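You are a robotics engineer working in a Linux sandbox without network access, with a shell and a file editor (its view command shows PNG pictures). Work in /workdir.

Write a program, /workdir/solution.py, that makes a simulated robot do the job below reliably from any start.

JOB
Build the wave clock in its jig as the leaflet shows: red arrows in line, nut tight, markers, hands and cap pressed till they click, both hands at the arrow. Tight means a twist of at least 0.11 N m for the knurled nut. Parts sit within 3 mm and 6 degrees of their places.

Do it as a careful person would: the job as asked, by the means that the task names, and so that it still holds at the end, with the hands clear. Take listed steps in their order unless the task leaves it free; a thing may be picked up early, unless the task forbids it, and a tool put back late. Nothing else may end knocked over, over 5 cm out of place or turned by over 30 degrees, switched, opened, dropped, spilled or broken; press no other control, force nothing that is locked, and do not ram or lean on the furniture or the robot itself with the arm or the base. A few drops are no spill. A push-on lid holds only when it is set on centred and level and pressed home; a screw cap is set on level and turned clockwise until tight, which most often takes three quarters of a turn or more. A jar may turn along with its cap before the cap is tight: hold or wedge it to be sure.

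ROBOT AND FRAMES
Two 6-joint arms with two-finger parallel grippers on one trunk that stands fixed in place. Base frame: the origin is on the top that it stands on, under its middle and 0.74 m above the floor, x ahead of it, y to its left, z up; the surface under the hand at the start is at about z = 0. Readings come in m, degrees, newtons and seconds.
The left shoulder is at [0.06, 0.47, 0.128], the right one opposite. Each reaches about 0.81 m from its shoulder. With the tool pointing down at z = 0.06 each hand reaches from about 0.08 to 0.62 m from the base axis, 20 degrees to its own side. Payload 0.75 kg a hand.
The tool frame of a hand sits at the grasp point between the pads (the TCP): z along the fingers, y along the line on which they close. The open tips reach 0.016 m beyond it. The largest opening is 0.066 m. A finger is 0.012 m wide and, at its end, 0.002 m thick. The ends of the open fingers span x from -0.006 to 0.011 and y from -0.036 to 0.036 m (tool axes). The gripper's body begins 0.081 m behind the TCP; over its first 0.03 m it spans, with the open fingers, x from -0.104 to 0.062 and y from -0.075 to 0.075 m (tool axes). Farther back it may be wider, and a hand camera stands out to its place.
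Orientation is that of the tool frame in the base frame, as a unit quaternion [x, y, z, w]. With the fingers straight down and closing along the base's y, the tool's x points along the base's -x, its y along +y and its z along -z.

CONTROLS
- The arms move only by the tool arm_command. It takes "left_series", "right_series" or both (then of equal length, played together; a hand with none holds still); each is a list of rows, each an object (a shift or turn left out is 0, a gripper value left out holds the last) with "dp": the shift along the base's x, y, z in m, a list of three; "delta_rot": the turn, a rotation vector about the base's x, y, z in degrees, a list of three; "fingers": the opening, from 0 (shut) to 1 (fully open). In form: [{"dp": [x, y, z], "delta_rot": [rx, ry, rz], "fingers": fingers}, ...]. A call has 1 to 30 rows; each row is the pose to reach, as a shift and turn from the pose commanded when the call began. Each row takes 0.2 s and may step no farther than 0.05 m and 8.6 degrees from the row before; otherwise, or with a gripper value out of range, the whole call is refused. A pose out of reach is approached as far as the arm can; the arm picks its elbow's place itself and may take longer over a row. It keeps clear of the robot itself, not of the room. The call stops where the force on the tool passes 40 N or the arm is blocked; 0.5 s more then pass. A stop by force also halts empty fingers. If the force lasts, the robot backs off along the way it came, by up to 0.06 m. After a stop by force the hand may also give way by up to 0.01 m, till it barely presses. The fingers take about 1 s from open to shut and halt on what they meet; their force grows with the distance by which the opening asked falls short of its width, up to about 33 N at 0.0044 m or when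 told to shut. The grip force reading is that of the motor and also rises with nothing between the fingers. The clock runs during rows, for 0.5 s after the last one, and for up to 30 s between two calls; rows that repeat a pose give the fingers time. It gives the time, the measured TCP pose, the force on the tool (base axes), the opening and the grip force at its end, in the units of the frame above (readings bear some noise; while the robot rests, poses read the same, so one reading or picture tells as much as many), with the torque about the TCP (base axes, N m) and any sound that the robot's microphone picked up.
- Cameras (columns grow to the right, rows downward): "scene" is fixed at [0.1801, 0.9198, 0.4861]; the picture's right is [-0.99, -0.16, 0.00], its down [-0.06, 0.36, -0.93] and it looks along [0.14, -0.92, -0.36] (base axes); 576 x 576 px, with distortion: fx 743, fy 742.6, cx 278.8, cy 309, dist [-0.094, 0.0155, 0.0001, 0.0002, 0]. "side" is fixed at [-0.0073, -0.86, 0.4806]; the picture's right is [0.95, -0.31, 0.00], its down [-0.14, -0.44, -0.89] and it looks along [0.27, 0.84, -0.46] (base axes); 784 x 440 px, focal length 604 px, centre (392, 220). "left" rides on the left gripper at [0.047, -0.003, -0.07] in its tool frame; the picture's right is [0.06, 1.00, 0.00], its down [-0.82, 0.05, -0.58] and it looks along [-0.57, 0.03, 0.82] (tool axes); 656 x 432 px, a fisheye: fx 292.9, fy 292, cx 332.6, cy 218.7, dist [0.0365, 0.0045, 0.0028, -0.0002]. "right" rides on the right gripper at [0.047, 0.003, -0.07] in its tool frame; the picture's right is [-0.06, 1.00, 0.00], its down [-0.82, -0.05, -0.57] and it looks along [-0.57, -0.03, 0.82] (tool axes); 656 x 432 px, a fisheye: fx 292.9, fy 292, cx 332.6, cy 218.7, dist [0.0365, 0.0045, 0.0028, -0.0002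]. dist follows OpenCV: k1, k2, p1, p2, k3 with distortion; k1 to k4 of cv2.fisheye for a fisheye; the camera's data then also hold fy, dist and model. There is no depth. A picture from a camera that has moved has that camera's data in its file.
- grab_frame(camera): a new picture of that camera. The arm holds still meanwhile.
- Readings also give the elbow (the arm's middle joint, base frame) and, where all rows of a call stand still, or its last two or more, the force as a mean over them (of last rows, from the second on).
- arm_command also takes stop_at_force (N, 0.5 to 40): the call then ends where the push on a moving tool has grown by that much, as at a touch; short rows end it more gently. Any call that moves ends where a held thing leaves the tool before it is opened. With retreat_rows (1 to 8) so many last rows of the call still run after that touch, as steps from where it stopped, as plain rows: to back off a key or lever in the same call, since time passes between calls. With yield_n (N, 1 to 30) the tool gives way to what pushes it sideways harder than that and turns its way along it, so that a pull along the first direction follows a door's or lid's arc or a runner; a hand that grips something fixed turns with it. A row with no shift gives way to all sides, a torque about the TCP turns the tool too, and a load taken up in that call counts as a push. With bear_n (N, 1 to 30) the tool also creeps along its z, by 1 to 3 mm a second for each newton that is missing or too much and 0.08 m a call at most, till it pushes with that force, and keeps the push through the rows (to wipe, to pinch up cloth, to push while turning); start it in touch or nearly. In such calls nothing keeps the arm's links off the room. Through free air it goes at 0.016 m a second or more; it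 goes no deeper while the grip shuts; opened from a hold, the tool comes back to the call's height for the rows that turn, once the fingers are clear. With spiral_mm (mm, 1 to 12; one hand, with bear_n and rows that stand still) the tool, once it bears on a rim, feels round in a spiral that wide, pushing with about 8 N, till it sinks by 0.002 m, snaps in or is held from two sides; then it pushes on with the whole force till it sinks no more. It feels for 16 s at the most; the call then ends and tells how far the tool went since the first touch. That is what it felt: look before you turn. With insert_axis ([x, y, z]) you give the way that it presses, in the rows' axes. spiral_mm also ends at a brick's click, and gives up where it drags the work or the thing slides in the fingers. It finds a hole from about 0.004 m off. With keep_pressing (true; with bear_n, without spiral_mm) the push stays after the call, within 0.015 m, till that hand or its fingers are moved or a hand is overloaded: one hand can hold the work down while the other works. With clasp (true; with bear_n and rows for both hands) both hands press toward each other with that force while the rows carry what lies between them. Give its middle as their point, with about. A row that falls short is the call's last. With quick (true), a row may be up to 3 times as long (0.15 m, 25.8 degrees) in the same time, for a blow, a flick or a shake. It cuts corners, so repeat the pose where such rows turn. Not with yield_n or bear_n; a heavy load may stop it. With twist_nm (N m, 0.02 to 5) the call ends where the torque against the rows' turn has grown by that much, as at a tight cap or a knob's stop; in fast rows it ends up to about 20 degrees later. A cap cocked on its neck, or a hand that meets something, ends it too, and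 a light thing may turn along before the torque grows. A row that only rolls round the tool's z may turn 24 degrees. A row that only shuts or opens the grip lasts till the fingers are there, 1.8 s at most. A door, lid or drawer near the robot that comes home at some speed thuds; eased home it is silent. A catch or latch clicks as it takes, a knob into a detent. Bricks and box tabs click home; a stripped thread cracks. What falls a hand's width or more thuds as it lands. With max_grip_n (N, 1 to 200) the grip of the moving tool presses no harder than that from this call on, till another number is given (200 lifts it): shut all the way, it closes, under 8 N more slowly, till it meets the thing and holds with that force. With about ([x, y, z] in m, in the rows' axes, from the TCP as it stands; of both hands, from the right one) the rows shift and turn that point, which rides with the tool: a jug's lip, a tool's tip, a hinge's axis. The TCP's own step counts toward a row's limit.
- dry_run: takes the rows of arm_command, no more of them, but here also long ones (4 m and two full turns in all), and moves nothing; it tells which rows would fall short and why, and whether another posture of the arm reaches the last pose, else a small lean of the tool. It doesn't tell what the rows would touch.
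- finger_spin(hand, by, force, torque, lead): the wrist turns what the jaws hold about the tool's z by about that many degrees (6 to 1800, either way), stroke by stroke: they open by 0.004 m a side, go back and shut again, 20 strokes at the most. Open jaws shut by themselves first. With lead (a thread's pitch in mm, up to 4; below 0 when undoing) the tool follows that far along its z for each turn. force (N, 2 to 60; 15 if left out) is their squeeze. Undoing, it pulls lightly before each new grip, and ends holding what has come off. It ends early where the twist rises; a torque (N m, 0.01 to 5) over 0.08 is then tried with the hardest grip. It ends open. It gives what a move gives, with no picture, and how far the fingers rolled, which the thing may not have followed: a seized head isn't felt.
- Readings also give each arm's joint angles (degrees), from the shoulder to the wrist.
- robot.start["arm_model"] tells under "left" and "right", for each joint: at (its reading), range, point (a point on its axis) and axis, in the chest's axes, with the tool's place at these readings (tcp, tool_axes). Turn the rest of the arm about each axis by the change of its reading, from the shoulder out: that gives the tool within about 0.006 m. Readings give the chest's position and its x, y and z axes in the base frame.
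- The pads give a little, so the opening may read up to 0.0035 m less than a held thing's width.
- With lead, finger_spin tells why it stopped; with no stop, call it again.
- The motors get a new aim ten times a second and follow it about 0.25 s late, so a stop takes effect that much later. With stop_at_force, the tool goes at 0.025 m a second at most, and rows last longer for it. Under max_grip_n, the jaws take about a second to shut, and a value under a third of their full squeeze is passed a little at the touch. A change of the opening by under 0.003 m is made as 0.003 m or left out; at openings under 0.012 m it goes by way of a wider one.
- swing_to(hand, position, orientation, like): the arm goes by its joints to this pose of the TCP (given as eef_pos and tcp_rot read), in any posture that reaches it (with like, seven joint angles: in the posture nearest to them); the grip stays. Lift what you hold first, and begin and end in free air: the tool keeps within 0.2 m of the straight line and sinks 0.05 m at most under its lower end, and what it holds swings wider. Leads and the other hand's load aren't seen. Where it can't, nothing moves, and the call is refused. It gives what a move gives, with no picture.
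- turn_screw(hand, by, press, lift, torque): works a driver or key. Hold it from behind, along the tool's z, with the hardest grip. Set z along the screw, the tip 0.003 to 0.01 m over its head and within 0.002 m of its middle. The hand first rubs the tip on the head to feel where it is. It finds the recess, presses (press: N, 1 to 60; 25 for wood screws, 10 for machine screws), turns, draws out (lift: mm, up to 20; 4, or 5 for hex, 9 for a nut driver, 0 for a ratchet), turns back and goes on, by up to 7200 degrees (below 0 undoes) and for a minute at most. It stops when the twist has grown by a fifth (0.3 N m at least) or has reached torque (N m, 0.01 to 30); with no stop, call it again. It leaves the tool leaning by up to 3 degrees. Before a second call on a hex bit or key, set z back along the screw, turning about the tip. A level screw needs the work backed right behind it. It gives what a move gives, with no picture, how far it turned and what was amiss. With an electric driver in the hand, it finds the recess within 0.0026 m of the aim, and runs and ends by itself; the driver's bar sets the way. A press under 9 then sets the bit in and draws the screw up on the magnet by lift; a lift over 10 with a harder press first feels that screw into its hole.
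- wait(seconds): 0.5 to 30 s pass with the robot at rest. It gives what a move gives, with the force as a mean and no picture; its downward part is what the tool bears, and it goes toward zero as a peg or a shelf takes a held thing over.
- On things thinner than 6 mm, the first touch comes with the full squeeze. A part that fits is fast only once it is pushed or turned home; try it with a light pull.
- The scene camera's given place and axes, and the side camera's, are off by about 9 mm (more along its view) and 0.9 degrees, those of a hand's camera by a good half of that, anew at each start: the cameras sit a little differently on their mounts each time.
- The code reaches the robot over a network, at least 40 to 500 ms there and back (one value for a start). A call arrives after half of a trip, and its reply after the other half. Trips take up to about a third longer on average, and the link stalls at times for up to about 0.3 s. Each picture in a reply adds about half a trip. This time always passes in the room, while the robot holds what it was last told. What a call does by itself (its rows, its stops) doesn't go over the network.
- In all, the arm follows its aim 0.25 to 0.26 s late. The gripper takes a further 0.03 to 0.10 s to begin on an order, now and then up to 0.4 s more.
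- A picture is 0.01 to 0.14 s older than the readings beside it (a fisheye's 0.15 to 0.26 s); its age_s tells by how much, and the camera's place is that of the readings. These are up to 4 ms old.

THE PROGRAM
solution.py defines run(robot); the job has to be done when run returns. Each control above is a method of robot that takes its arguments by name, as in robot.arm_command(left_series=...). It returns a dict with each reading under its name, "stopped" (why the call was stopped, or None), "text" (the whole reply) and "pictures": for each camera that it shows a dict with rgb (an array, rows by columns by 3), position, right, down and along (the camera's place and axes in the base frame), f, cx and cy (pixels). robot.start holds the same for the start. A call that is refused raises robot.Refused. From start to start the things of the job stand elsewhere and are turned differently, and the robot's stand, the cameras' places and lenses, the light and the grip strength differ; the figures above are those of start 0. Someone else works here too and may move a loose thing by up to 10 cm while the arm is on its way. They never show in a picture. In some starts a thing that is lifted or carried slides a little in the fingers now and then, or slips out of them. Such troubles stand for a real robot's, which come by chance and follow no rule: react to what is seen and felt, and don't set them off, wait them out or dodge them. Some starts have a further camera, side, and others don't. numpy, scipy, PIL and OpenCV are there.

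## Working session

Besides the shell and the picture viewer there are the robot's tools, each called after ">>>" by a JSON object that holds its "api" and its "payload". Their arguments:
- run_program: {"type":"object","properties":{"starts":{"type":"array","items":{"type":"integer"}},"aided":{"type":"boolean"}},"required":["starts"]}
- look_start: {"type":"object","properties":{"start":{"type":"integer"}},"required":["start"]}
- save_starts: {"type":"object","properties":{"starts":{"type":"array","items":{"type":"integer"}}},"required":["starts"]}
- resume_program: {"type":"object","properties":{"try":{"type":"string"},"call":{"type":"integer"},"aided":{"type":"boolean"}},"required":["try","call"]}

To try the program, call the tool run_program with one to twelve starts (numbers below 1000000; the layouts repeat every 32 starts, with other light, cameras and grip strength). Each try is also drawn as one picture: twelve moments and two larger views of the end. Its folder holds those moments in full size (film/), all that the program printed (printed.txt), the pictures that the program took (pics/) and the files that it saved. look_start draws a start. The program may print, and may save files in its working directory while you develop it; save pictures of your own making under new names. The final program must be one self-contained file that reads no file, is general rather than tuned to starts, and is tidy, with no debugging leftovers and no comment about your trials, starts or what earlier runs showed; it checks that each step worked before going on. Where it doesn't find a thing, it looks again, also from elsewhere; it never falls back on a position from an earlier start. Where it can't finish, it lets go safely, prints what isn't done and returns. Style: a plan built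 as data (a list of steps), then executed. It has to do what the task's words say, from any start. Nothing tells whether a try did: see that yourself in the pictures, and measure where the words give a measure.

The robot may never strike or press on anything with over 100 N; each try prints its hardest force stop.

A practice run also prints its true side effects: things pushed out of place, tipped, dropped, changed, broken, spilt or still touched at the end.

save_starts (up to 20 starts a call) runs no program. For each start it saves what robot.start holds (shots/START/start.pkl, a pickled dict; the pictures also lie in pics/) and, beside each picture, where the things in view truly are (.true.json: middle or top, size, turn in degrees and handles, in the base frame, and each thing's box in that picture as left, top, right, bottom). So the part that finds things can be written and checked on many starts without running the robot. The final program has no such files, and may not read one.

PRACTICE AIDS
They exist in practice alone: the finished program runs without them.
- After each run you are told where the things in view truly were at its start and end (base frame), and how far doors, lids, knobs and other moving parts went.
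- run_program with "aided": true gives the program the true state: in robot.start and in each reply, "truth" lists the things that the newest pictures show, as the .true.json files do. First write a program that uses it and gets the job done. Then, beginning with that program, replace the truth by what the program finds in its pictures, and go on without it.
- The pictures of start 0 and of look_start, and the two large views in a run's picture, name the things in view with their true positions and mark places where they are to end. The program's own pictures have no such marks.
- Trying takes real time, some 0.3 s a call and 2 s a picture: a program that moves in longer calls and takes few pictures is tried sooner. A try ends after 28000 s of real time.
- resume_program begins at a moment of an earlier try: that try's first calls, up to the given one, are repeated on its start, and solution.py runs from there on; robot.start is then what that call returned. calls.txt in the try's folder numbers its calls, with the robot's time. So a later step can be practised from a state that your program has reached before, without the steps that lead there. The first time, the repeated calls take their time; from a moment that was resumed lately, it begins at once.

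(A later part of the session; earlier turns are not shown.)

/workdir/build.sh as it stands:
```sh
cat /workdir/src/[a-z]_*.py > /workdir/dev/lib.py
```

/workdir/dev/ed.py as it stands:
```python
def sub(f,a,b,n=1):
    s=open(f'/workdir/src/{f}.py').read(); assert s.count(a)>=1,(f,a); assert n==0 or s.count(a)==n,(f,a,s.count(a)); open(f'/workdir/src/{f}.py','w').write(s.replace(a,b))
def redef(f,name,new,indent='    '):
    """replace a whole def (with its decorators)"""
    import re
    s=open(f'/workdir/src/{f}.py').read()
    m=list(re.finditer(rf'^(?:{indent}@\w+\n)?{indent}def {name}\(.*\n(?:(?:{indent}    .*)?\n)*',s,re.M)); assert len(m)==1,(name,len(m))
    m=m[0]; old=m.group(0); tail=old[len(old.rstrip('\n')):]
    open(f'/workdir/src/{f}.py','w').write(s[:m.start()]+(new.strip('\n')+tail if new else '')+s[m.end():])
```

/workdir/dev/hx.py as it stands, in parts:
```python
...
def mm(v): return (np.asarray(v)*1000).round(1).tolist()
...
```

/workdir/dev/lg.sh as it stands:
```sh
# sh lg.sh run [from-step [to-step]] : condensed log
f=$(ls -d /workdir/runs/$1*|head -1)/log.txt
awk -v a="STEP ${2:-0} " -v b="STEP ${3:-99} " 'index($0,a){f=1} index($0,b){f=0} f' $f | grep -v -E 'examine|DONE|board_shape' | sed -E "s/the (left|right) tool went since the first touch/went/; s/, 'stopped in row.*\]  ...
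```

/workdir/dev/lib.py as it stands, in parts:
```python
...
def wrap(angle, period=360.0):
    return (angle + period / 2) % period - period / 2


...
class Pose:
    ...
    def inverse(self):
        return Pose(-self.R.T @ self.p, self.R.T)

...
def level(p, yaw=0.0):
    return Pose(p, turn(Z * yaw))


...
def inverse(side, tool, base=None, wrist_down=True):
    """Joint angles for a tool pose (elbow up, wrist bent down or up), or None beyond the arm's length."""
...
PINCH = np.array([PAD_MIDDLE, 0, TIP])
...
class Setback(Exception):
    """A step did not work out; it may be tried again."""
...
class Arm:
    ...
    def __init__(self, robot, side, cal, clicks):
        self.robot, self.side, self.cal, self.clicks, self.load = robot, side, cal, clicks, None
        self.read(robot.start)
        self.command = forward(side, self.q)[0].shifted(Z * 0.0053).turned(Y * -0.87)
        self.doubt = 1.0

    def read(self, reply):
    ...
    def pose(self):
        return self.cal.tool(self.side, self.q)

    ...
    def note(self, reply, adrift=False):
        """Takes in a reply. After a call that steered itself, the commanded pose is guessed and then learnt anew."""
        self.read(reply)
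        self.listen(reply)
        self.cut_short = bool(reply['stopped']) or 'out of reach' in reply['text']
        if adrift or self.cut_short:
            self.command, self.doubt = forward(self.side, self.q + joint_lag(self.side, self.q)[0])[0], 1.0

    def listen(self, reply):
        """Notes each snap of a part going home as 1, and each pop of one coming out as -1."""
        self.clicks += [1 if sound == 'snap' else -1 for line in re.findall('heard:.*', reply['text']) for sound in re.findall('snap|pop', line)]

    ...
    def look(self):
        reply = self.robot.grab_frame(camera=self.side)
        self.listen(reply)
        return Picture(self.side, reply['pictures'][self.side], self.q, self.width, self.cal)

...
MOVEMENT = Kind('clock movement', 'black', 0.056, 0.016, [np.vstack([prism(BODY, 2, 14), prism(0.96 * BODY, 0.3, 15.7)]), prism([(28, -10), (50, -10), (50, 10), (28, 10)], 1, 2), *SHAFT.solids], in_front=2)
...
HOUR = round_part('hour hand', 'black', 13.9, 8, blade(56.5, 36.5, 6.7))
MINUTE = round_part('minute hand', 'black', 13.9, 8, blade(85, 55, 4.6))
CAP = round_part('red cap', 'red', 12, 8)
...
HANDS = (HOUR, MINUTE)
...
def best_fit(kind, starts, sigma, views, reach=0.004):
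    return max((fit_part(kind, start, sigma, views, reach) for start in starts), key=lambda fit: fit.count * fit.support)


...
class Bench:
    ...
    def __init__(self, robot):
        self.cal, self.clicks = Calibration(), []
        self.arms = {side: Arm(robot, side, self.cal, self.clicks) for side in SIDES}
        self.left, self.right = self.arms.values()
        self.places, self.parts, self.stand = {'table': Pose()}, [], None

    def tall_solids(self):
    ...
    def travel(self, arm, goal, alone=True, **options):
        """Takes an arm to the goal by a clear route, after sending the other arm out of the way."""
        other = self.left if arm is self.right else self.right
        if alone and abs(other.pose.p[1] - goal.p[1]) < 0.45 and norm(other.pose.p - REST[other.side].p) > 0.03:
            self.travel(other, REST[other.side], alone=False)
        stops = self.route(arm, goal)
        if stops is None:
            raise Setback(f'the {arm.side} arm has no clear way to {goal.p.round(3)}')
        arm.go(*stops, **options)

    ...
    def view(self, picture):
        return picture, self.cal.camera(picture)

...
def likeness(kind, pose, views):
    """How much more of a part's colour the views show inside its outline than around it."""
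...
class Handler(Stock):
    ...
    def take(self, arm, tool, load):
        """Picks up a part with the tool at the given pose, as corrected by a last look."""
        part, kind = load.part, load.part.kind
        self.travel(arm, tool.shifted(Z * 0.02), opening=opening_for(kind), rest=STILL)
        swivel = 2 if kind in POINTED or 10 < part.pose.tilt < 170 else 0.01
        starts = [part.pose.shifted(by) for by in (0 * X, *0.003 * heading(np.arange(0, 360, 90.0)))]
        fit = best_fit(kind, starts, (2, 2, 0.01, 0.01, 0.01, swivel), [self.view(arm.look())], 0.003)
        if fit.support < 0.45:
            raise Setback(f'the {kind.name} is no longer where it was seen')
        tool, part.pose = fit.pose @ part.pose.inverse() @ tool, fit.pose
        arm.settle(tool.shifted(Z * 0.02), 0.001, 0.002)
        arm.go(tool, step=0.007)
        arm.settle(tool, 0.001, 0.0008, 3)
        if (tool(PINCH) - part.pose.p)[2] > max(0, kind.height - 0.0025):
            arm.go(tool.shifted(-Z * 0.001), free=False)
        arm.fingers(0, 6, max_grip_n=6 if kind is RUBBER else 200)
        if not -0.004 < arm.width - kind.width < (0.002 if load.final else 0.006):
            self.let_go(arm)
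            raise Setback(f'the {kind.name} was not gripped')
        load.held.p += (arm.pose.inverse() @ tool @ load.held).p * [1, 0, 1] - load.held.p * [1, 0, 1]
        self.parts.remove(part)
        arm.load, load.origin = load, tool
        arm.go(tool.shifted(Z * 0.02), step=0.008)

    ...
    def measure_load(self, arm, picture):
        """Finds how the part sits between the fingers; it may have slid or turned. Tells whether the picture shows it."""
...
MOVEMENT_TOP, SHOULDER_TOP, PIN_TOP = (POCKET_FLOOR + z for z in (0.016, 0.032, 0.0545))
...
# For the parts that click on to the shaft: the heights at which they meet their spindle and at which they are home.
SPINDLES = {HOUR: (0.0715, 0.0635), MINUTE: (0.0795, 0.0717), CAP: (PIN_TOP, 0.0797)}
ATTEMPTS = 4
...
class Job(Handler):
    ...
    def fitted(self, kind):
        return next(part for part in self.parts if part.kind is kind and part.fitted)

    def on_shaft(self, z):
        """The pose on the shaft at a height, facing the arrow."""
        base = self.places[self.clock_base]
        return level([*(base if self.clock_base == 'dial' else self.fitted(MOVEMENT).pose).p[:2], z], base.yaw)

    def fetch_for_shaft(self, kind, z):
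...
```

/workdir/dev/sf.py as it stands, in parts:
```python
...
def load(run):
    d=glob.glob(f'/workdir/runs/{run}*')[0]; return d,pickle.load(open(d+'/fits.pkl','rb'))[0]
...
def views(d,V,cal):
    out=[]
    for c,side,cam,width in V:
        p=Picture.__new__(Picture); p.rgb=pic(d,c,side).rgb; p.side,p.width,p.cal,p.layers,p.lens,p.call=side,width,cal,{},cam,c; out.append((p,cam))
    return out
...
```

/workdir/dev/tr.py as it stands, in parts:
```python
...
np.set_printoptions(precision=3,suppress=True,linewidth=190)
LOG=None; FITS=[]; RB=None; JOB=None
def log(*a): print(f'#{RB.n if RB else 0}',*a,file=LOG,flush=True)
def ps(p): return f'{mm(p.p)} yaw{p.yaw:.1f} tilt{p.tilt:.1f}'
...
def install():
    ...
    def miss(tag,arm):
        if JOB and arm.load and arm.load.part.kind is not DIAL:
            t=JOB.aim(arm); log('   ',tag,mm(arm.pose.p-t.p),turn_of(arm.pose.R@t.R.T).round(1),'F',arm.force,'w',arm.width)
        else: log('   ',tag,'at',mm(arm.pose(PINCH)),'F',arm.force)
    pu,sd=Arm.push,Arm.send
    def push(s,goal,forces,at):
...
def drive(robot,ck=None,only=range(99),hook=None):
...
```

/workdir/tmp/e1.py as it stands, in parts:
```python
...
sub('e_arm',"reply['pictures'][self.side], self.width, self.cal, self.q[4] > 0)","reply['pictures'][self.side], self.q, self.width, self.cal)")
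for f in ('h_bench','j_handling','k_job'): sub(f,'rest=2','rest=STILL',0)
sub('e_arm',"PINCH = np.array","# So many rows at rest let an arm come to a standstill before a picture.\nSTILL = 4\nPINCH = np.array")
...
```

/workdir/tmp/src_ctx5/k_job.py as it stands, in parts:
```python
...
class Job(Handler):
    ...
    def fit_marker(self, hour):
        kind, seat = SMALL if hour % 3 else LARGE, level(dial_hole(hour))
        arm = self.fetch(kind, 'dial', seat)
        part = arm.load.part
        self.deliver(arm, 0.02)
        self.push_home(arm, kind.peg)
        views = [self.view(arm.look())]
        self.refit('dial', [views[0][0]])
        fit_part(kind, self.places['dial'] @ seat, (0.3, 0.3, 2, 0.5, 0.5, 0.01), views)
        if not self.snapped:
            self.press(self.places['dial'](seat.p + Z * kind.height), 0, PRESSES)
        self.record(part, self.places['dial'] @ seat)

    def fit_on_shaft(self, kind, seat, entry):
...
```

```bash
cd /workdir; cat > tmp/e3.py <<'EOF'
import sys; sys.path.insert(0,'/workdir/dev')
from ed import *
sub('e_arm','''        self.robot, self.side, self.cal, self.clicks, self.load = robot, side, cal, clicks, None
''','''        self.robot, self.side, self.cal, self.clicks, self.load, self.other = robot, side, cal, clicks, None, None
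''')
sub('e_arm','''        self.read(reply)
        self.listen(reply)
        self.cut_short''','''        self.read(reply)
        self.other.read(reply)
        self.listen(reply)
        self.cut_short''')
sub('h_bench','''        self.left, self.right = self.arms.values()
''','''        self.left, self.right = self.arms.values()
        self.left.other, self.right.other = self.right, self.left
''')
sub('h_bench','''        other = self.left if arm is self.right else self.right
''','''        other = arm.other
''')
sub('j_handling','''        fit = best_fit(kind, starts, (2, 2, 0.01, 0.01, 0.01, swivel), [self.view(arm.look())], 0.003)
        if fit.support < 0.45:
            raise Setback(f'the {kind.name} is no longer where it was seen')
        tool, part.pose = fit.pose @ part.pose.inverse() @ tool, fit.pose
''','''        views = [self.view(arm.look())]
        fit = best_fit(kind, starts, (2, 2, 0.01, 0.01, 0.01, swivel), views, 0.003)
        if fit.support > 0.45:
            tool, part.pose = fit.pose @ part.pose.inverse() @ tool, fit.pose
        elif likeness(kind, part.pose, views) < 0.25:
            raise Setback(f'the {kind.name} is no longer where it was seen')
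''')
sub('k_job','''        """The pose on the shaft at a height, facing the arrow."""
        base = self.places[self.clock_base]
        return level([*(base if self.clock_base == 'dial' else self.fitted(MOVEMENT).pose).p[:2], z], base.yaw)
''','''        """The pose on the shaft at a height, facing the arrows."""
        base, jig = self.places[self.clock_base], self.places['jig']
        return level([*(base if self.clock_base == 'dial' else self.fitted(MOVEMENT).pose).p[:2], z], jig.yaw + wrap(base.yaw - jig.yaw) / 2)
''')
sub('k_job',"SPINDLES = {HOUR: (0.0715, 0.0635), MINUTE: (0.0795, 0.0717), CAP: (PIN_TOP, 0.0797)}","SPINDLES = {HOUR: (0.0715, 0.0637), MINUTE: (0.0795, 0.0722), CAP: (PIN_TOP, 0.0801)}")
EOF
python3 tmp/e3.py && sh build.sh; cd dev; cat > q5.py <<'EOF'
from sf import *
d,F=load('035_start5'); cal=pickle.load(open(d+'/fits.pkl','rb'))[1]
for r in ('035_start5','035_start10','035_start8'):
    d,F=load(r); cal=pickle.load(open(d+'/fits.pkl','rb'))[1]
    print(r,[(n,what.name[:5],round(f.support,2),round(likeness(what,f.pose,views(d,V,cal)),2)) for n,w,what,f,V in F if w=='take'])
EOF
python3 q5.py; cd ..; for r in 035_start8 035_start10 035_start13; do W=150 sh dev/lg.sh $r 4 25 | grep -E 'measure_load|fit take |down|push4|spiral' | sed -E 's/-> .*//; s/ F .*//; s/fit //'; done | awk '{printf "%s | ", $0; if(/measure_load/||/push4/) print ""}'
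```

```text
035_start5 [(120, 'clock', np.float64(0.91), 0.93), (148, 'rubbe', np.float64(0.96), 0.81), (183, 'small', np.float64(0.21), 0.57), (196, 'small', np.float64(0.16), 0.5), (209, 'small', np.float64(0.21), 0.54), (222, 'small', np.float64(0.2), 0.52)]
035_start10 [(106, 'clock', np.float64(0.81), 0.8), (143, 'rubbe', np.float64(0.86), 0.78), (216, 'brass', np.float64(0.91), 0.69), (245, 'knurl', np.float64(0.88), 0.65), (417, 'large', np.float64(0.67), 0.7), (451, 'small', np.float64(0.29), 0.0), (475, 'small', np.float64(0.63), 0.78), (496, 'small', np.float64(0.89), 0.81), (517, 'small', np.float64(1.0), 0.77), (545, 'small', np.float64(0.82), 0.78), (572, 'hour ', np.float64(0.74), 0.84), (603, 'minut', np.float64(0.67), 0.86), (635, 'red c', np.float64(0.97), 0.95)]
035_start8 [(107, 'clock', np.float64(0.75), 0.87), (136, 'rubbe', np.float64(1.0), 0.82), (208, 'brass', np.float64(0.95), 0.78), (236, 'knurl', np.float64(0.91), 0.64), (356, 'large', np.float64(0.77), 0.65), (380, 'small', np.float64(0.99), 0.81), (406, 'small', np.float64(1.0), 0.76), (430, 'hour ', np.float64(0.68), 0.86), (463, 'minut', np.float64(0.77), 0.84), (489, 'red c', np.float64(0.97), 0.95)]
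#107 take clock movement d [0.2 0.3 -0.0] [-0. 0. -0.1] sup 0.75/253  | #115 measure_load clock movement d [1.4 -0.1 0.9] [ 0.3 -0. -0.4] sup 0.68/216  | 
#136 take rubber washer d [0.1 -0.1 0.0] [ 0. -0. -0.] sup 1.00/105  | #144 measure_load rubber washer d [0.2 -0.1 0.4] [ 0. -0.3 -0. ] sup 0.83/58  | 
#154 STEP 6 rubber washer down | #159 push4 at [357.2 51.5 51.4] | 
#208 take brass washer d [0.2 -0.1 -0.0] [-0. 0. 0.] sup 0.95/84  | #215 measure_load brass washer d [-0.0 -0.1 -0.1] [-0. -0.1 0. ] sup 1.00/53  | 
#222 STEP 10 brass washer down | #228 push4 at [358.7 51.6 59.0] | 
#236 take knurled nut d [0.2 0.1 0.0] [ 0. 0. -0.] sup 0.91/84  | #243 measure_load knurled nut d [0.0 0.0 0.1] [ 0. 0.5 -0. ] sup 0.93/51  | 
#356 take large d [0.1 1.7 0.0] [-0. -0. 0.] sup 0.77/55  | #364 measure_load large d [-0.2 -0.0 0.8] [ 0. -0.7 0. ] sup 1.00/42  | 
#368 down [0.8 -1.1 7.0] [-0.2 -0.2 -0.1] | #369 push4 [0.8 -1.0 7.0] [-0.2 -0.3 -0.1] | 
#370 spiral [-1.5 1.5 -0.5] [-0.6 -0.7 0.5] | #380 take small d [-0.1 -0.0 -0.0] [-0. -0. -0.] sup 0.99/70  | #386 measure_load small d [0.1 -0.0 0.4] [ 0. -0.6 0. ] sup 0.93/41  | 
#395 down [0.8 1.0 6.1] [ 0.4 -0.4 -0.3] | #396 push4 [0.7 1.0 6.1] [ 0.4 -0.4 -0.3] | 
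#397 spiral [-0.3 0.3 0.4] [ 0.7 -0.8 -0.1] | #406 take small d [-0.0 -0.0 -0.0] [ 0. -0. -0.] sup 1.00/67  | #414 measure_load small d [0.0 -0.0 0.1] [0. 0. 0.] sup 0.85/28  | 
#419 down [-0.4 -0.3 6.5] [-0.1 0. -0.1] | #420 push4 [0.5 0.1 5.1] [ 0.2 -0.2 -0.1] | 
#421 spiral [0.5 0.8 0.3] [ 0.7 -0.8 0.1] | #106 take clock movement d [0.1 -0.0 -0.0] [-0. 0. 0.2] sup 0.81/235  | #120 measure_load clock movement d [0.5 -0.0 0.3] [-0.1 0.2 -0.1] sup 0.73/223  | 
#143 take rubber washer d [-0.0 -0.1 0.0] [ 0. -0. -0.] sup 0.86/90  | #150 measure_load rubber washer d [-0.4 -0.1 -1.5] [-0. -2.4 0. ] sup 0.54/39  | 
#157 STEP 6 rubber washer down | #166 push4 at [302.9 7.0 50.2] | 
#216 take brass washer d [0.0 -0.0 0.0] [-0. -0. -0.] sup 0.91/79  | #223 measure_load brass washer d [0.1 -0.0 0.0] [0. 0.1 0. ] sup 0.85/47  | 
#230 STEP 10 brass washer down | #237 push4 at [304.7 6.9 58.7] | 
#245 take knurled nut d [-0.1 -0.1 0.0] [ 0. -0. -0.] sup 0.88/77  | #254 measure_load knurled nut d [0.2 -0.0 0.4] [-0. 0.6 -0. ] sup 0.91/48  | 
#417 take large d [-0.0 0.6 0.0] [-0. 0. -0.] sup 0.67/60  | #428 measure_load large d [-0.7 0.0 -2.1] [ 0. -1.5 0. ] sup 1.00/60  | 
#437 down [-0.1 0.1 3.8] [ 0.1 0.1 -0. ] | #438 push4 [-0.4 0.6 3.4] [ 0.2 0.1 -0. ] | 
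#451 take small d [1.1 -2.3 0.0] [-0. 0. 0.] sup 0.29/19  | #475 take small d [0.1 0.3 -0.0] [-0. -0. 0.5] sup 0.63/46  | #484 measure_load small d [-0.1 -0.0 -0.2] [-0. 0.9 -0. ] sup 0.72/26  | 
#496 take small d [0.0 0.8 0.0] [ 0. -0. -0.4] sup 0.89/64  | #505 measure_load small d [0.6 0.1 -1.4] [0. 0.5 0. ] sup 0.83/24  | 
#517 take small d [0.0 -0.0 -0.0] [ 0. 0. -0.] sup 1.00/66  | #525 measure_load small d [0.0 -0.0 0.0] [0. 0. 0.] sup 0.84/26  | 
#534 down [1.2 -0.0 5.8] [ 0. -0.3 -0.2] | #535 push4 [0.3 0.1 5.1] [-0.1 -0.1 -0.2] | 
#536 spiral [-0.5 -0.2 0.4] [ 0.2 -0.1 -0.2] | #545 take small d [-0.1 0.1 -0.0] [ 0. -0. -0.] sup 0.82/53  | #550 measure_load small d [0.3 -0.1 -0.0] [ 0. 0.1 -0. ] sup 1.00/30  | 
#559 down [-0.5 -0.8 4.4] [ 0. -0. 0.1] | #560 push4 [-0.4 -0.8 4.3] [ 0. -0. 0.] | 
#109 take clock movement d [0.3 0.1 -0.0] [0. 0. 0.2] sup 0.88/274  | #115 measure_load clock movement d [-0.2 -0.0 0.2] [ 0.1 0.2 -0.3] sup 0.67/194  | 
#134 take rubber washer d [0.2 0.2 0.0] [ 0. -0. -0.] sup 0.86/77  | #139 measure_load rubber washer d [0.1 -0.0 0.6] [-0. -0.1 -0. ] sup 0.96/54  | 
#146 STEP 6 rubber washer down | #152 push4 at [302.9 103.6 51.8] | 
#273 take brass washer d [0.8 0.4 -0.0] [-0. 0. 0.] sup 0.68/50  | #279 measure_load brass washer d [-0.0 -0.1 -0.6] [-0. -0.2 -0. ] sup 1.00/45  | 
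#286 STEP 10 brass washer down | #293 push4 at [300.4 103.0 59.4] | 
#301 take knurled nut d [-0.0 -0.1 0.0] [-0. 0. 0.] sup 0.91/72  | #309 measure_load knurled nut d [0.1 -0.1 -0.0] [0. 0.5 0. ] sup 0.88/42  | 
#414 take large d [0.1 0.2 0.0] [-0. 0. -0.1] sup 0.85/60  | #422 measure_load large d [-0.0 0.0 0.2] [ 0. -1.1 0. ] sup 0.80/39  | 
#431 down [-0.2 0.3 2.5] [-0. 0.1 -0.2] | #432 push4 [-0.4 -0.1 1.2] [-0.1 0.2 -0.2] | 
#444 take small d [0.1 0.8 0.0] [-0. -0. 0.] sup 0.54/35  | #450 measure_load small d [-0.2 0.1 -0.2] [-0. 0. 0.] sup 1.00/32  | 
#459 down [0.0 0.5 4.7] [-0.1 -0. -0. ] | #460 push4 [-0.1 0.3 3.4] [-0.1 -0.1 -0.1] | 
#472 take small d [-0.0 0.1 0.0] [-0. -0. -0.] sup 1.00/59  | #478 measure_load small d [-0.1 -0.0 0.3] [-0. -0.1 0. ] sup 0.93/26  | 
#482 down [-0.3 -0.1 1.8] [-0.2 0.3 0.1] | #483 push4 [-0.2 -0.2 1.6] [-0.2 0.3 0.1] | 
```

```bash
cd /workdir; python3 - <<'EOF'
s=open('/workdir/dev/tr.py').read()
s=s.replace('''        else: log('   ',tag,'at',mm(arm.pose(PINCH)),'F',arm.force)
''','''            if PEEK and arm.load.part.kind in HANDS:
                h=arm.load.held; JOB.measure_load(arm,arm.look()); log('    peek',tag,ps(arm.pose@arm.load.held)); arm.load.held=h
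        else: log('   ',tag,'at',mm(arm.pose(PINCH)),'F',arm.force)
''').replace("LOG=None;","PEEK=False; LOG=None;")
open('/workdir/dev/tr.py','w').write(s)
EOF
cat > solution.py <<'EOF'
import sys; sys.path.insert(0,'/workdir/dev')
import tr
tr.PEEK=True
def run(robot): tr.drive(robot)
EOF
```

```text
(no output)
```

>>> {"api": "run_program", "payload": {"starts": [5,2,14,15,17,21,22,23]}}

```text
start 5: the program ran to its end; ended at 2139 s after 920 calls; force stops 1, the hardest at 40 N; side effects: none; picture: runs/036_start5/film.png
truly, at the start (base frame, m): clock movement middle [0.24, -0.382, 0.027], turned 56.0 degrees; poured clock dial middle [0.284, 0.268, 0.043], turned -98.0 degrees; rubber washer middle [0.453, -0.184, 0.018], turned -90.0 degrees; brass washer middle [0.453, -0.244, 0.017], turned -90.0 degrees; knurled nut middle [0.453, -0.304, 0.019], turned -90.0 degrees; large hour marker middle [0.129, -0.116, 0.008], turned -116.0 degrees; large hour marker middle [0.271, -0.178, 0.014], turned -91.0 degrees; large hour marker middle [0.27, -0.218, 0.014], turned -91.0 degrees; large hour marker middle [0.269, -0.258, 0.014], turned -91.0 degrees; small hour marker middle [0.199, -0.072, 0.008], turned 59.0 degrees; small hour marker middle [0.223, -0.027, 0.008], turned 116.0 degrees; small hour marker middle [0.31, -0.219, 0.014], turned -91.0 degrees; small hour marker middle [0.309, -0.259, 0.014], turned -91.0 degrees; small hour marker middle [0.349, 0.001, 0.014], turned 149.0 degrees; small hour marker middle [0.351, -0.18, 0.014], turned -91.0 degrees; small hour marker middle [0.35, -0.22, 0.014], turned -91.0 degrees
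truly, at the end (base frame, m): clock movement middle [0.361, 0.05, 0.057], turned -90.0 degrees; poured clock dial middle [0.35, 0.049, 0.052], turned -90.0 degrees; rubber washer middle [0.35, 0.05, 0.048], turned -55.0 degrees; brass washer middle [0.35, 0.05, 0.056], turned -54.0 degrees; knurled nut middle [0.35, 0.05, 0.059], turned -64.0 degrees; large hour marker middle [0.254, 0.049, 0.057], turned 164.0 degrees; large hour marker middle [0.446, 0.05, 0.057], turned -135.0 degrees; large hour marker middle [0.351, -0.047, 0.057], turned -76.0 degrees; large hour marker middle [0.35, 0.145, 0.057], turned -1.0 degrees; small hour marker middle [0.267, 0.001, 0.057], turned 60.0 degrees; small hour marker middle [0.303, -0.034, 0.057], turned 117.0 degrees; small hour marker middle [0.267, 0.097, 0.057], turned -76.0 degrees; small hour marker middle [0.433, 0.098, 0.057], turned -1.0 degrees; small hour marker middle [0.434, 0.002, 0.057], turned 136.0 degrees; small hour marker middle [0.399, -0.033, 0.057], turned -76.0 degrees; small hour marker middle [0.302, 0.132, 0.057], turned -107.0 degrees
#250 Setback: the brass washer does not go over the shaft.
#875 Setback: the minute hand has not clicked home.
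#890 Setback: the minute hand has not clicked home.
#904 Setback: the minute hand has not clicked home.
#918 Setback: the minute hand has not clicked home.
gave up at 26 minute hand clicked on

start 2: the program ran to its end; ended at 2840 s after 1174 calls; force stops 0; side effects: none; picture: runs/036_start2/film.png
truly, at the start (base frame, m): clock movement middle [0.246, -0.394, 0.027], turned 149.0 degrees; poured clock dial middle [0.294, 0.398, 0.043], turned -117.0 degrees; rubber washer middle [0.372, -0.121, 0.018], turned -94.0 degrees; brass washer middle [0.368, -0.181, 0.017], turned -94.0 degrees; knurled nut middle [0.364, -0.241, 0.019], turned -94.0 degrees; large hour marker middle [0.149, -0.03, 0.008], turned 157.0 degrees; large hour marker middle [0.152, -0.13, 0.014], turned -97.0 degrees; large hour marker middle [0.147, -0.17, 0.014], turned -97.0 degrees; large hour marker middle [0.142, -0.209, 0.014], turned -97.0 degrees; small hour marker middle [0.145, 0.083, 0.008], turned -9.0 degrees; small hour marker middle [0.197, -0.096, 0.014], turned -94.0 degrees; small hour marker middle [0.187, -0.174, 0.014], turned -97.0 degrees; small hour marker middle [0.182, -0.214, 0.014], turned -97.0 degrees; small hour marker middle [0.305, 0.051, 0.014], turned 47.0 degrees; small hour marker middle [0.366, -0.045, 0.008], turned -56.0 degrees; small hour marker middle [0.226, -0.179, 0.014], turned -97.0 degrees
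truly, at the end (base frame, m): clock movement middle [0.31, 0.099, 0.057], turned -90.0 degrees; poured clock dial middle [0.294, 0.398, 0.043], turned -117.0 degrees; rubber washer middle [0.299, 0.1, 0.048], turned -52.0 degrees; brass washer middle [0.368, -0.181, 0.017], turned -94.0 degrees; knurled nut middle [0.364, -0.241, 0.019], turned -94.0 degrees; large hour marker middle [0.149, -0.03, 0.008], turned 157.0 degrees; large hour marker middle [0.152, -0.13, 0.014], turned -97.0 degrees; large hour marker middle [0.147, -0.17, 0.014], turned -97.0 degrees; large hour marker middle [0.142, -0.209, 0.014], turned -97.0 degrees; small hour marker middle [0.145, 0.083, 0.008], turned -9.0 degrees; small hour marker middle [0.197, -0.096, 0.014], turned -94.0 degrees; small hour marker middle [0.187, -0.174, 0.014], turned -97.0 degrees; small hour marker middle [0.182, -0.214, 0.014], turned -97.0 degrees; small hour marker middle [0.305, 0.051, 0.014], turned 47.0 degrees; small hour marker middle [0.366, -0.045, 0.008], turned -56.0 degrees; small hour marker middle [0.226, -0.179, 0.014], turned -97.0 degrees
#148 Setback: the rubber washer does not go over the shaft.
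#419 Setback: the jig could not be cleared.
#670 Setback: the jig could not be cleared.
#921 Setback: the jig could not be cleared.
#1172 Setback: the jig could not be cleared.
gave up at 7 room for the dial

start 14: the program ran to its end; ended at 586 s after 216 calls; force stops 0; side effects: none; picture: runs/036_start14/film.png
truly, at the start (base frame, m): clock movement middle [0.112, -0.289, 0.027], turned 28.0 degrees; poured clock dial middle [0.348, 0.346, 0.043], turned -129.0 degrees; rubber washer middle [0.425, -0.162, 0.018], turned -83.0 degrees; brass washer middle [0.432, -0.222, 0.017], turned -83.0 degrees; knurled nut middle [0.44, -0.281, 0.019], turned -83.0 degrees; large hour marker middle [0.178, -0.015, 0.008], turned 127.0 degrees; large hour marker middle [0.111, -0.149, 0.008], turned -62.0 degrees; large hour marker middle [0.252, -0.21, 0.014], turned -90.0 degrees; large hour marker middle [0.193, -0.244, 0.008], turned 62.0 degrees; small hour marker middle [0.292, -0.13, 0.014], turned -90.0 degrees; small hour marker middle [0.237, -0.035, 0.008], turned 136.0 degrees; small hour marker middle [0.292, -0.21, 0.014], turned -90.0 degrees; small hour marker middle [0.292, -0.25, 0.014], turned -90.0 degrees; small hour marker middle [0.303, 0.069, 0.014], turned -174.0 degrees; small hour marker middle [0.332, -0.17, 0.014], turned -90.0 degrees; small hour marker middle [0.332, -0.21, 0.014], turned -90.0 degrees
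truly, at the end (base frame, m): clock movement middle [0.361, 0.049, 0.057], turned -90.0 degrees; poured clock dial middle [0.421, 0.415, 0.034], turned -75.0 degrees; rubber washer middle [0.35, 0.049, 0.048], turned -57.0 degrees; brass washer middle [0.432, -0.222, 0.017], turned -83.0 degrees; knurled nut middle [0.44, -0.281, 0.019], turned -83.0 degrees; large hour marker middle [0.178, -0.015, 0.008], turned 127.0 degrees; large hour marker middle [0.111, -0.149, 0.008], turned -62.0 degrees; large hour marker middle [0.252, -0.21, 0.014], turned -90.0 degrees; large hour marker middle [0.193, -0.244, 0.008], turned 62.0 degrees; small hour marker middle [0.292, -0.13, 0.014], turned -90.0 degrees; small hour marker middle [0.237, -0.035, 0.008], turned 136.0 degrees; small hour marker middle [0.292, -0.21, 0.014], turned -90.0 degrees; small hour marker middle [0.292, -0.25, 0.014], turned -90.0 degrees; small hour marker middle [0.12, -0.075, 0.006], turned 132.0 degrees; small hour marker middle [0.332, -0.17, 0.014], turned -90.0 degrees; small hour marker middle [0.332, -0.21, 0.014], turned -90.0 degrees
#195 Setback: the dial is not where it should be.
#198 Setback: the dial is not where it should be.
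#201 Setback: the dial is not where it should be.
#204 Setback: the dial is not where it should be.
gave up at 8 dial on the posts, arrows in line

start 15: the program ran to its end; ended at 510 s after 232 calls; force stops 0; side effects: none; picture: runs/036_start15/film.png
truly, at the start (base frame, m): clock movement middle [0.099, -0.228, 0.027], turned -115.0 degrees; poured clock dial middle [0.306, 0.408, 0.043], turned -132.0 degrees; rubber washer middle [0.395, -0.126, 0.018], turned -92.0 degrees; brass washer middle [0.393, -0.186, 0.017], turned -92.0 degrees; knurled nut middle [0.391, -0.246, 0.019], turned -92.0 degrees; large hour marker middle [0.132, 0.077, 0.008], turned -88.0 degrees; large hour marker middle [0.098, 0.038, 0.008], turned -114.0 degrees; large hour marker middle [0.177, -0.143, 0.008], turned 3.0 degrees; large hour marker middle [0.171, -0.181, 0.008], turned 93.0 degrees; small hour marker middle [0.247, 0.13, 0.014], turned 73.0 degrees; small hour marker middle [0.18, 0.01, 0.008], turned -129.0 degrees; small hour marker middle [0.243, -0.163, 0.014], turned -101.0 degrees; small hour marker middle [0.235, -0.202, 0.014], turned -101.0 degrees; small hour marker middle [0.297, -0.092, 0.014], turned -101.0 degrees; small hour marker middle [0.29, -0.131, 0.014], turned -101.0 degrees; small hour marker middle [0.282, -0.171, 0.014], turned -101.0 degrees
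truly, at the end (base frame, m): clock movement middle [0.31, 0.1, 0.057], turned -90.0 degrees; poured clock dial middle [0.299, 0.1, 0.052], turned -90.0 degrees; rubber washer middle [0.299, 0.1, 0.048], turned -41.0 degrees; brass washer middle [0.393, -0.187, 0.017], turned -92.0 degrees; knurled nut middle [0.391, -0.247, 0.019], turned -92.0 degrees; large hour marker middle [0.132, 0.077, 0.008], turned -88.0 degrees; large hour marker middle [0.098, 0.038, 0.008], turned -114.0 degrees; large hour marker middle [0.177, -0.143, 0.008], turned 3.0 degrees; large hour marker middle [0.171, -0.18, 0.008], turned 94.0 degrees; small hour marker middle [0.219, -0.077, 0.014], turned 2.0 degrees; small hour marker middle [0.18, 0.01, 0.008], turned -129.0 degrees; small hour marker middle [0.243, -0.163, 0.014], turned -101.0 degrees; small hour marker middle [0.235, -0.202, 0.014], turned -101.0 degrees; small hour marker middle [0.298, -0.092, 0.014], turned -101.0 degrees; small hour marker middle [0.29, -0.131, 0.014], turned -101.0 degrees; small hour marker middle [0.282, -0.171, 0.014], turned -101.0 degrees
#223 Setback: the left arm was stopped: out of reach.
#225 Setback: the left arm was stopped: out of reach.
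#227 Setback: the left arm was stopped: out of reach.
#229 Setback: the left arm was stopped: out of reach.
gave up at 8 dial on the posts, arrows in line

start 17: the program ran to its end; ended at 540 s after 194 calls; force stops 0; side effects: none; picture: runs/036_start17/film.png
truly, at the start (base frame, m): clock movement middle [0.117, -0.201, 0.027], turned -147.0 degrees; poured clock dial middle [0.305, 0.325, 0.043], turned -134.0 degrees; rubber washer middle [0.401, -0.144, 0.018], turned -92.0 degrees; brass washer middle [0.399, -0.204, 0.017], turned -92.0 degrees; knurled nut middle [0.398, -0.264, 0.019], turned -92.0 degrees; large hour marker middle [0.129, -0.037, 0.008], turned -22.0 degrees; large hour marker middle [0.225, -0.162, 0.008], turned 14.0 degrees; large hour marker middle [0.252, -0.21, 0.014], turned -90.0 degrees; large hour marker middle [0.331, -0.347, 0.008], turned 136.0 degrees; small hour marker middle [0.214, -0.059, 0.008], turned 46.0 degrees; small hour marker middle [0.292, -0.17, 0.014], turned -90.0 degrees; small hour marker middle [0.292, -0.21, 0.014], turned -90.0 degrees; small hour marker middle [0.292, -0.25, 0.014], turned -90.0 degrees; small hour marker middle [0.332, -0.13, 0.014], turned -90.0 degrees; small hour marker middle [0.332, -0.17, 0.014], turned -90.0 degrees; small hour marker middle [0.332, -0.21, 0.014], turned -90.0 degrees
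truly, at the end (base frame, m): clock movement middle [0.36, 0.05, 0.057], turned -90.0 degrees; poured clock dial middle [0.366, 0.387, 0.043], turned -84.0 degrees; rubber washer middle [0.349, 0.049, 0.048], turned -57.0 degrees; brass washer middle [0.399, -0.204, 0.017], turned -92.0 degrees; knurled nut middle [0.397, -0.264, 0.019], turned -92.0 degrees; large hour marker middle [0.129, -0.037, 0.008], turned -22.0 degrees; large hour marker middle [0.225, -0.162, 0.008], turned 14.0 degrees; large hour marker middle [0.252, -0.21, 0.014], turned -90.0 degrees; large hour marker middle [0.331, -0.347, 0.008], turned 136.0 degrees; small hour marker middle [0.214, -0.059, 0.008], turned 46.0 degrees; small hour marker middle [0.292, -0.17, 0.014], turned -90.0 degrees; small hour marker middle [0.292, -0.21, 0.014], turned -90.0 degrees; small hour marker middle [0.292, -0.25, 0.014], turned -90.0 degrees; small hour marker middle [0.332, -0.13, 0.014], turned -90.0 degrees; small hour marker middle [0.332, -0.17, 0.014], turned -90.0 degrees; small hour marker middle [0.332, -0.21, 0.014], turned -90.0 degrees
#174 Setback: the dial is not where it should be.
#177 Setback: the dial is not where it should be.
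#180 Setback: the dial is not where it should be.
#183 Setback: the dial is not where it should be.
gave up at 8 dial on the posts, arrows in line

start 21: the program ran to its end; ended at 2270 s after 1040 calls; force stops 1, the hardest at 43 N; side effects: none; picture: runs/036_start21/film.png
truly, at the start (base frame, m): clock movement middle [0.515, -0.426, 0.027], turned 108.0 degrees; poured clock dial middle [0.261, 0.246, 0.043], turned -94.0 degrees; rubber washer middle [0.456, -0.115, 0.018], turned -99.0 degrees; brass washer middle [0.447, -0.175, 0.017], turned -99.0 degrees; knurled nut middle [0.437, -0.234, 0.019], turned -99.0 degrees; large hour marker middle [0.139, 0.001, 0.008], turned 88.0 degrees; large hour marker middle [0.163, -0.058, 0.008], turned 36.0 degrees; large hour marker middle [0.177, -0.146, 0.008], turned -180.0 degrees; large hour marker middle [0.255, -0.277, 0.008], turned -15.0 degrees; small hour marker middle [0.281, -0.087, 0.008], turned 101.0 degrees; small hour marker middle [0.292, -0.17, 0.014], turned -90.0 degrees; small hour marker middle [0.292, -0.21, 0.014], turned -90.0 degrees; small hour marker middle [0.292, -0.25, 0.014], turned -90.0 degrees; small hour marker middle [0.375, -0.079, 0.006], turned -117.0 degrees; small hour marker middle [0.332, -0.17, 0.014], turned -90.0 degrees; small hour marker middle [0.332, -0.21, 0.014], turned -90.0 degrees
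truly, at the end (base frame, m): clock movement middle [0.361, 0.049, 0.057], turned -90.0 degrees; poured clock dial middle [0.35, 0.049, 0.052], turned -90.0 degrees; rubber washer middle [0.35, 0.049, 0.048], turned -54.0 degrees; brass washer middle [0.35, 0.049, 0.056], turned -54.0 degrees; knurled nut middle [0.35, 0.049, 0.059], turned -74.0 degrees; large hour marker middle [0.254, 0.049, 0.057], turned 103.0 degrees; large hour marker middle [0.446, 0.049, 0.057], turned 68.0 degrees; large hour marker middle [0.35, -0.047, 0.057], turned 178.0 degrees; large hour marker middle [0.35, 0.145, 0.057], turned 13.0 degrees; small hour marker middle [0.433, 0.001, 0.057], turned 86.0 degrees; small hour marker middle [0.267, 0.001, 0.057], turned -76.0 degrees; small hour marker middle [0.267, 0.097, 0.057], turned -47.0 degrees; small hour marker middle [0.398, 0.132, 0.057], turned -15.0 degrees; small hour marker middle [0.303, -0.034, 0.061], turned 105.0 degrees; small hour marker middle [0.398, -0.034, 0.057], turned -89.0 degrees; small hour marker middle [0.302, 0.132, 0.057], turned -15.0 degrees
#726 All parts are seen in their places, though one was not heard to click.
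#953 Setback: the minute hand is no longer where it was seen.
all done, call 1037

start 22: the program ran to its end; ended at 1844 s after 820 calls; force stops 0; side effects: none; picture: runs/036_start22/film.png
truly, at the start (base frame, m): clock movement middle [0.259, -0.284, 0.027], turned -115.0 degrees; poured clock dial middle [0.254, 0.354, 0.043], turned -86.0 degrees; rubber washer middle [0.445, -0.127, 0.018], turned -98.0 degrees; brass washer middle [0.437, -0.187, 0.017], turned -98.0 degrees; knurled nut middle [0.429, -0.246, 0.019], turned -98.0 degrees; large hour marker middle [0.185, 0.076, 0.008], turned 169.0 degrees; large hour marker middle [0.251, -0.027, 0.008], turned 42.0 degrees; large hour marker middle [0.136, -0.124, 0.008], turned -9.0 degrees; large hour marker middle [0.175, -0.086, 0.008], turned -88.0 degrees; small hour marker middle [0.292, -0.08, 0.014], turned -90.0 degrees; small hour marker middle [0.212, -0.022, 0.008], turned 24.0 degrees; small hour marker middle [0.292, -0.16, 0.014], turned -90.0 degrees; small hour marker middle [0.148, -0.158, 0.008], turned 162.0 degrees; small hour marker middle [0.385, -0.073, 0.006], turned 91.0 degrees; small hour marker middle [0.441, -0.029, 0.008], turned -158.0 degrees; small hour marker middle [0.332, -0.16, 0.014], turned -90.0 degrees
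truly, at the end (base frame, m): clock movement middle [0.361, 0.101, 0.057], turned -90.0 degrees; poured clock dial middle [0.35, 0.101, 0.052], turned -89.0 degrees; rubber washer middle [0.35, 0.1, 0.048], turned -49.0 degrees; brass washer middle [0.35, 0.101, 0.056], turned -54.0 degrees; knurled nut middle [0.35, 0.101, 0.059], turned -16.0 degrees; large hour marker middle [0.352, 0.005, 0.057], turned -175.0 degrees; large hour marker middle [0.446, 0.102, 0.057], turned 72.0 degrees; large hour marker middle [0.349, 0.197, 0.057], turned 20.0 degrees; large hour marker middle [0.254, 0.099, 0.057], turned -72.0 degrees; small hour marker middle [0.304, 0.017, 0.057], turned -89.0 degrees; small hour marker middle [0.268, 0.052, 0.057], turned 40.0 degrees; small hour marker middle [0.267, 0.148, 0.057], turned -119.0 degrees; small hour marker middle [0.433, 0.15, 0.057], turned -167.0 degrees; small hour marker middle [0.4, 0.019, 0.057], turned 132.0 degrees; small hour marker middle [0.434, 0.054, 0.057], turned -157.0 degrees; small hour marker middle [0.301, 0.183, 0.057], turned -44.0 degrees
all done, call 818

start 23: the program ran to its end; ended at 1320 s after 510 calls; force stops 0; side effects: none; picture: runs/036_start23/film.png
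truly, at the start (base frame, m): clock movement middle [0.111, -0.291, 0.027], turned -138.0 degrees; poured clock dial middle [0.309, 0.303, 0.043], turned -113.0 degrees; rubber washer middle [0.409, -0.142, 0.018], turned -90.0 degrees; brass washer middle [0.409, -0.202, 0.017], turned -90.0 degrees; knurled nut middle [0.409, -0.262, 0.019], turned -90.0 degrees; large hour marker middle [0.198, -0.069, 0.008], turned 51.0 degrees; large hour marker middle [0.144, -0.134, 0.008], turned -27.0 degrees; large hour marker middle [0.098, -0.086, 0.008], turned 129.0 degrees; large hour marker middle [0.271, -0.332, 0.008], turned -61.0 degrees; small hour marker middle [0.292, -0.13, 0.014], turned -90.0 degrees; small hour marker middle [0.292, -0.17, 0.014], turned -90.0 degrees; small hour marker middle [0.292, -0.21, 0.014], turned -90.0 degrees; small hour marker middle [0.224, -0.227, 0.008], turned 86.0 degrees; small hour marker middle [0.427, 0.023, 0.014], turned -88.0 degrees; small hour marker middle [0.267, -0.06, 0.008], turned 169.0 degrees; small hour marker middle [0.332, -0.21, 0.014], turned -90.0 degrees
truly, at the end (base frame, m): clock movement middle [0.361, 0.05, 0.057], turned -91.0 degrees; poured clock dial middle [0.35, 0.05, 0.052], turned -91.0 degrees; rubber washer middle [0.35, 0.051, 0.048], turned -55.0 degrees; brass washer middle [0.35, 0.05, 0.056], turned -64.0 degrees; knurled nut middle [0.35, 0.05, 0.059], turned -72.0 degrees; large hour marker middle [0.446, 0.048, 0.057], turned 79.0 degrees; large hour marker middle [0.348, -0.046, 0.057], turned -43.0 degrees; large hour marker middle [0.254, 0.052, 0.057], turned 159.0 degrees; large hour marker middle [0.271, -0.331, 0.008], turned -61.0 degrees; small hour marker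 middle [0.292, -0.13, 0.014], turned -90.0 degrees; small hour marker middle [0.292, -0.17, 0.014], turned -90.0 degrees; small hour marker middle [0.292, -0.21, 0.014], turned -90.0 degrees; small hour marker middle [0.224, -0.227, 0.008], turned 86.0 degrees; small hour marker middle [0.252, -0.13, 0.014], turned -162.0 degrees; small hour marker middle [0.267, -0.06, 0.008], turned 169.0 degrees; small hour marker middle [0.332, -0.21, 0.014], turned -90.0 degrees
#244 Setback: the brass washer does not go over the shaft.
#252 Setback: the brass washer does not go over the shaft.
#503 Setback: the right arm has no clear way to [0.349 0.136 0.092].
#503 Setback: the right arm has no clear way to [0.349 0.136 0.092].
#503 Setback: the right arm has no clear way to [0.349 0.136 0.092].
#503 Setback: the right arm has no clear way to [0.349 0.136 0.092].
gave up at 16 marker clicked in at 9
```

```bash
cd /workdir; for r in 14 17 15; do echo == $r; W=190 sh dev/lg.sh 036_start$r 8 9 | awk '/watch_dial/{n++; if(n%2==0) next} {print}' | head -14; done
```

```text
== 14
#179 STEP 8 dial on the posts arrows in line
#183 fit refit dial_shape d [-0.0 -0.3 0.1] [-0. -0. -0.1] sup 0.94/367 -> [348.6 347.7 46.1] yaw-38.4 tilt0.0
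#183 plan_dial_grip [324.8 436.6 66.5] yaw-0.0 tilt100.0 q [-32. 25. 129. 58. 93. 110.] [ 67. 21. 146. -162. 70. 85.]
#186 fit take_dial dial_shape d [-0.3 -0.3 0.3] [-0.2 -0. -0.2] sup 0.59/95 -> [348.3 347.4 46.3] yaw-38.6 tilt0.2
#195 fit watch_dial dial_shape d [-1.0 0.4 0.9] [ 0.2 -0. -0.2] sup 0.09/15 -> [350.3 51.2 116.4] yaw0.5 tilt6.6
#195 PRINT Setback: the dial is not where it should be.
#195 RECOVER
#198 fit watch_dial dial_shape d [-2.5 0.6 1.6] [ 0.1 -0. 0.8] sup 0.09/16 -> [348.9 51.9 116.4] yaw1.5 tilt6.6
#198 PRINT Setback: the dial is not where it should be.
#198 RECOVER
#201 fit watch_dial dial_shape d [0.2 0.8 2.1] [-0.4 1.8 -1.3] sup 0.09/15 -> [351.7 52.3 116.8] yaw-0.6 tilt7.5
#201 PRINT Setback: the dial is not where it should be.
#201 RECOVER
#204 fit watch_dial dial_shape d [-3.5 0.4 2.0] [-0.2 -0.6 0.7] sup 0.09/16 -> [347.7 51.9 116.6] yaw1.6 tilt6.1
== 17
#157 STEP 8 dial on the posts arrows in line
#162 fit refit dial_shape d [0.0 -0.1 -0.0] [-0. -0. -0.1] sup 0.92/344 -> [302.3 323.7 46.0] yaw-43.8 tilt0.0
#162 plan_dial_grip [286.3 414.3 66.5] yaw175.0 tilt100.0 q [-30. 22. 137. 51. 90. -73.] [ 70. 20. 146. -162. 69. -94.]
#164 fit take_dial dial_shape d [-0.2 0.0 0.5] [-0.3 -0. -0.1] sup 0.54/119 -> [302.1 323.8 46.5] yaw-44.0 tilt0.3
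#174 fit watch_dial dial_shape d [2.7 -0.6 2.1] [ 0.4 -0.7 -0.9] sup 0.09/15 -> [349.6 47.4 117.7] yaw-0.3 tilt6.3
#174 PRINT Setback: the dial is not where it should be.
#174 RECOVER
#177 fit watch_dial dial_shape d [3.8 -0.7 1.8] [ 1.2 -2.5 -0.9] sup 0.07/13 -> [348.9 46.4 116.7] yaw-0.5 tilt6.6
#177 PRINT Setback: the dial is not where it should be.
#177 RECOVER
#180 fit watch_dial dial_shape d [3.6 0.2 3.8] [ 1.5 -0.5 0.3] sup 0.08/13 -> [348.5 46.8 119.2] yaw0.5 tilt7.5
#180 PRINT Setback: the dial is not where it should be.
#180 RECOVER
#183 fit watch_dial dial_shape d [3.3 -0.2 -0.6] [ 0.2 -4. -1.2] sup 0.08/13 -> [348.5 46.6 115.2] yaw-1.0 tilt5.4
== 15
#185 STEP 8 dial on the posts arrows in line
#189 fit refit dial_shape d [0.0 0.1 0.2] [-0. 0. -0.] sup 0.91/347 -> [311.6 404.6 46.2] yaw-42.5 tilt0.0
#189 plan_dial_grip [387.0 457.4 66.5] yaw170.0 tilt100.0 q [-26. 35. 108. 49. 104. -59.] [ 38. 20. 153. 154. 78. -86.]
#191 fit take_dial dial_shape d [-0.2 -0.2 0.1] [-0.1 0. -0. ] sup 0.74/104 -> [311.4 404.4 46.1] yaw-42.6 tilt0.1
#200 fit watch_dial dial_shape d [1.9 -4.6 -1.7] [ 0.8 -0.3 -0.4] sup 0.83/136 -> [304.5 90.8 112.5] yaw-0.5 tilt7.2
#202 fit watch_dial dial_shape d [-0.2 0.2 0.3] [ 0. -0. -0.] sup 0.84/135 -> [300.3 95.1 96.1] yaw-0.7 tilt6.8
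#204 fit watch_dial dial_shape d [0.0 0.1 -0.1] [-0. 0. 0.] sup 0.83/136 -> [302.7 95.7 96.2] yaw-0.3 tilt6.5
#206 fit watch_dial dial_shape d [0.3 -0.1 0.1] [-0. -0. -0.] sup 0.83/155 -> [301.6 95.6 70.2] yaw-0.3 tilt6.8
#208 fit watch_dial dial_shape d [-0.1 0.0 -0.2] [-0. 0.1 0. ] sup 0.84/156 -> [300.3 94.9 70.5] yaw-0.8 tilt6.7
#210 fit watch_dial dial_shape d [-0.1 -0.2 0.0] [ 0. -0.1 -0. ] sup 0.82/154 -> [302.6 95.1 71.0] yaw-0.3 tilt6.6
#212 fit watch_dial dial_shape d [0.1 0.1 0.1] [-0. 0. 0.] sup 0.83/157 -> [302.5 95.6 73.1] yaw-0.5 tilt6.2
#214 fit watch_dial dial_shape d [-0.2 -0.0 -0.0] [ 0. -0.1 -0.1] sup 0.84/157 -> [301.2 94.7 69.6] yaw-0.5 tilt6.8
#216 fit watch_dial dial_shape d [-0.1 0.2 0.1] [-0. 0. 0.] sup 0.81/151 -> [300.6 94.6 72.2] yaw-0.7 tilt6.5
#223 NOTE left None ["left hand out of reach approached as far as the arm can: row 10 (row 10: the arm would meet the robot's body; short by 0.003 m and 0.0 degrees)"] at [293.1 231.8 74.0] 
```

```bash
cd /workdir; cat dev/pp.py dev/rp.py; ls runs/036_start17/film | head -20
```

```text
# whole pictures by call: python pp.py run call call ... [-s scale]
from sf import *
a=sys.argv[1:]; s=1
if '-s' in a: s=float(a[-1]); a=a[:-2]
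d=glob.glob(f'/workdir/runs/{a[0]}*')[0]
sheet([cv2.resize(pic(d,int(c),'').rgb,None,fx=s,fy=s,interpolation=cv2.INTER_AREA) for c in a[1:]],cols=2 if s>0.7 else 3,labels=a[1:])
# rp.py run from to side : condensed replies
import sys,re,glob
run,a,b,side=sys.argv[1],int(sys.argv[2]),int(sys.argv[3]),sys.argv[4]
t=open(glob.glob(f'/workdir/runs/{run}*')[0]+'/replies.txt').read()
for blk in re.split(r'(?m)^#',t)[1:]:
    L=blk.split('\n'); n=int(L[0].split()[0])
    if a<=n<=b:
        d=dict(l.split(': ',1) for l in L[1:] if ': ' in l)
        ex=[l[:70] for l in L[1:] if l and not l.startswith(('left_','right_','chest','clock','stops so far','left joints','right joints'))]
        print(L[0].replace('arm_command ',''),d.get(side+'_eef_pos'),'F',d.get(side+'_contact_force'),'T',d.get(side+'_ft_torque'),'w',d.get(side+'_grip_width'),'q',d.get(side+'_joint angles') if len(sys.argv)>5 else '',ex or '')
00_0s.png
01_25s.png
02_54s.png
03_78s.png
04_109s.png
05_142s.png
06_191s.png
07_244s.png
08_307s.png
09_364s.png
10_454s.png
11_540s.png
```

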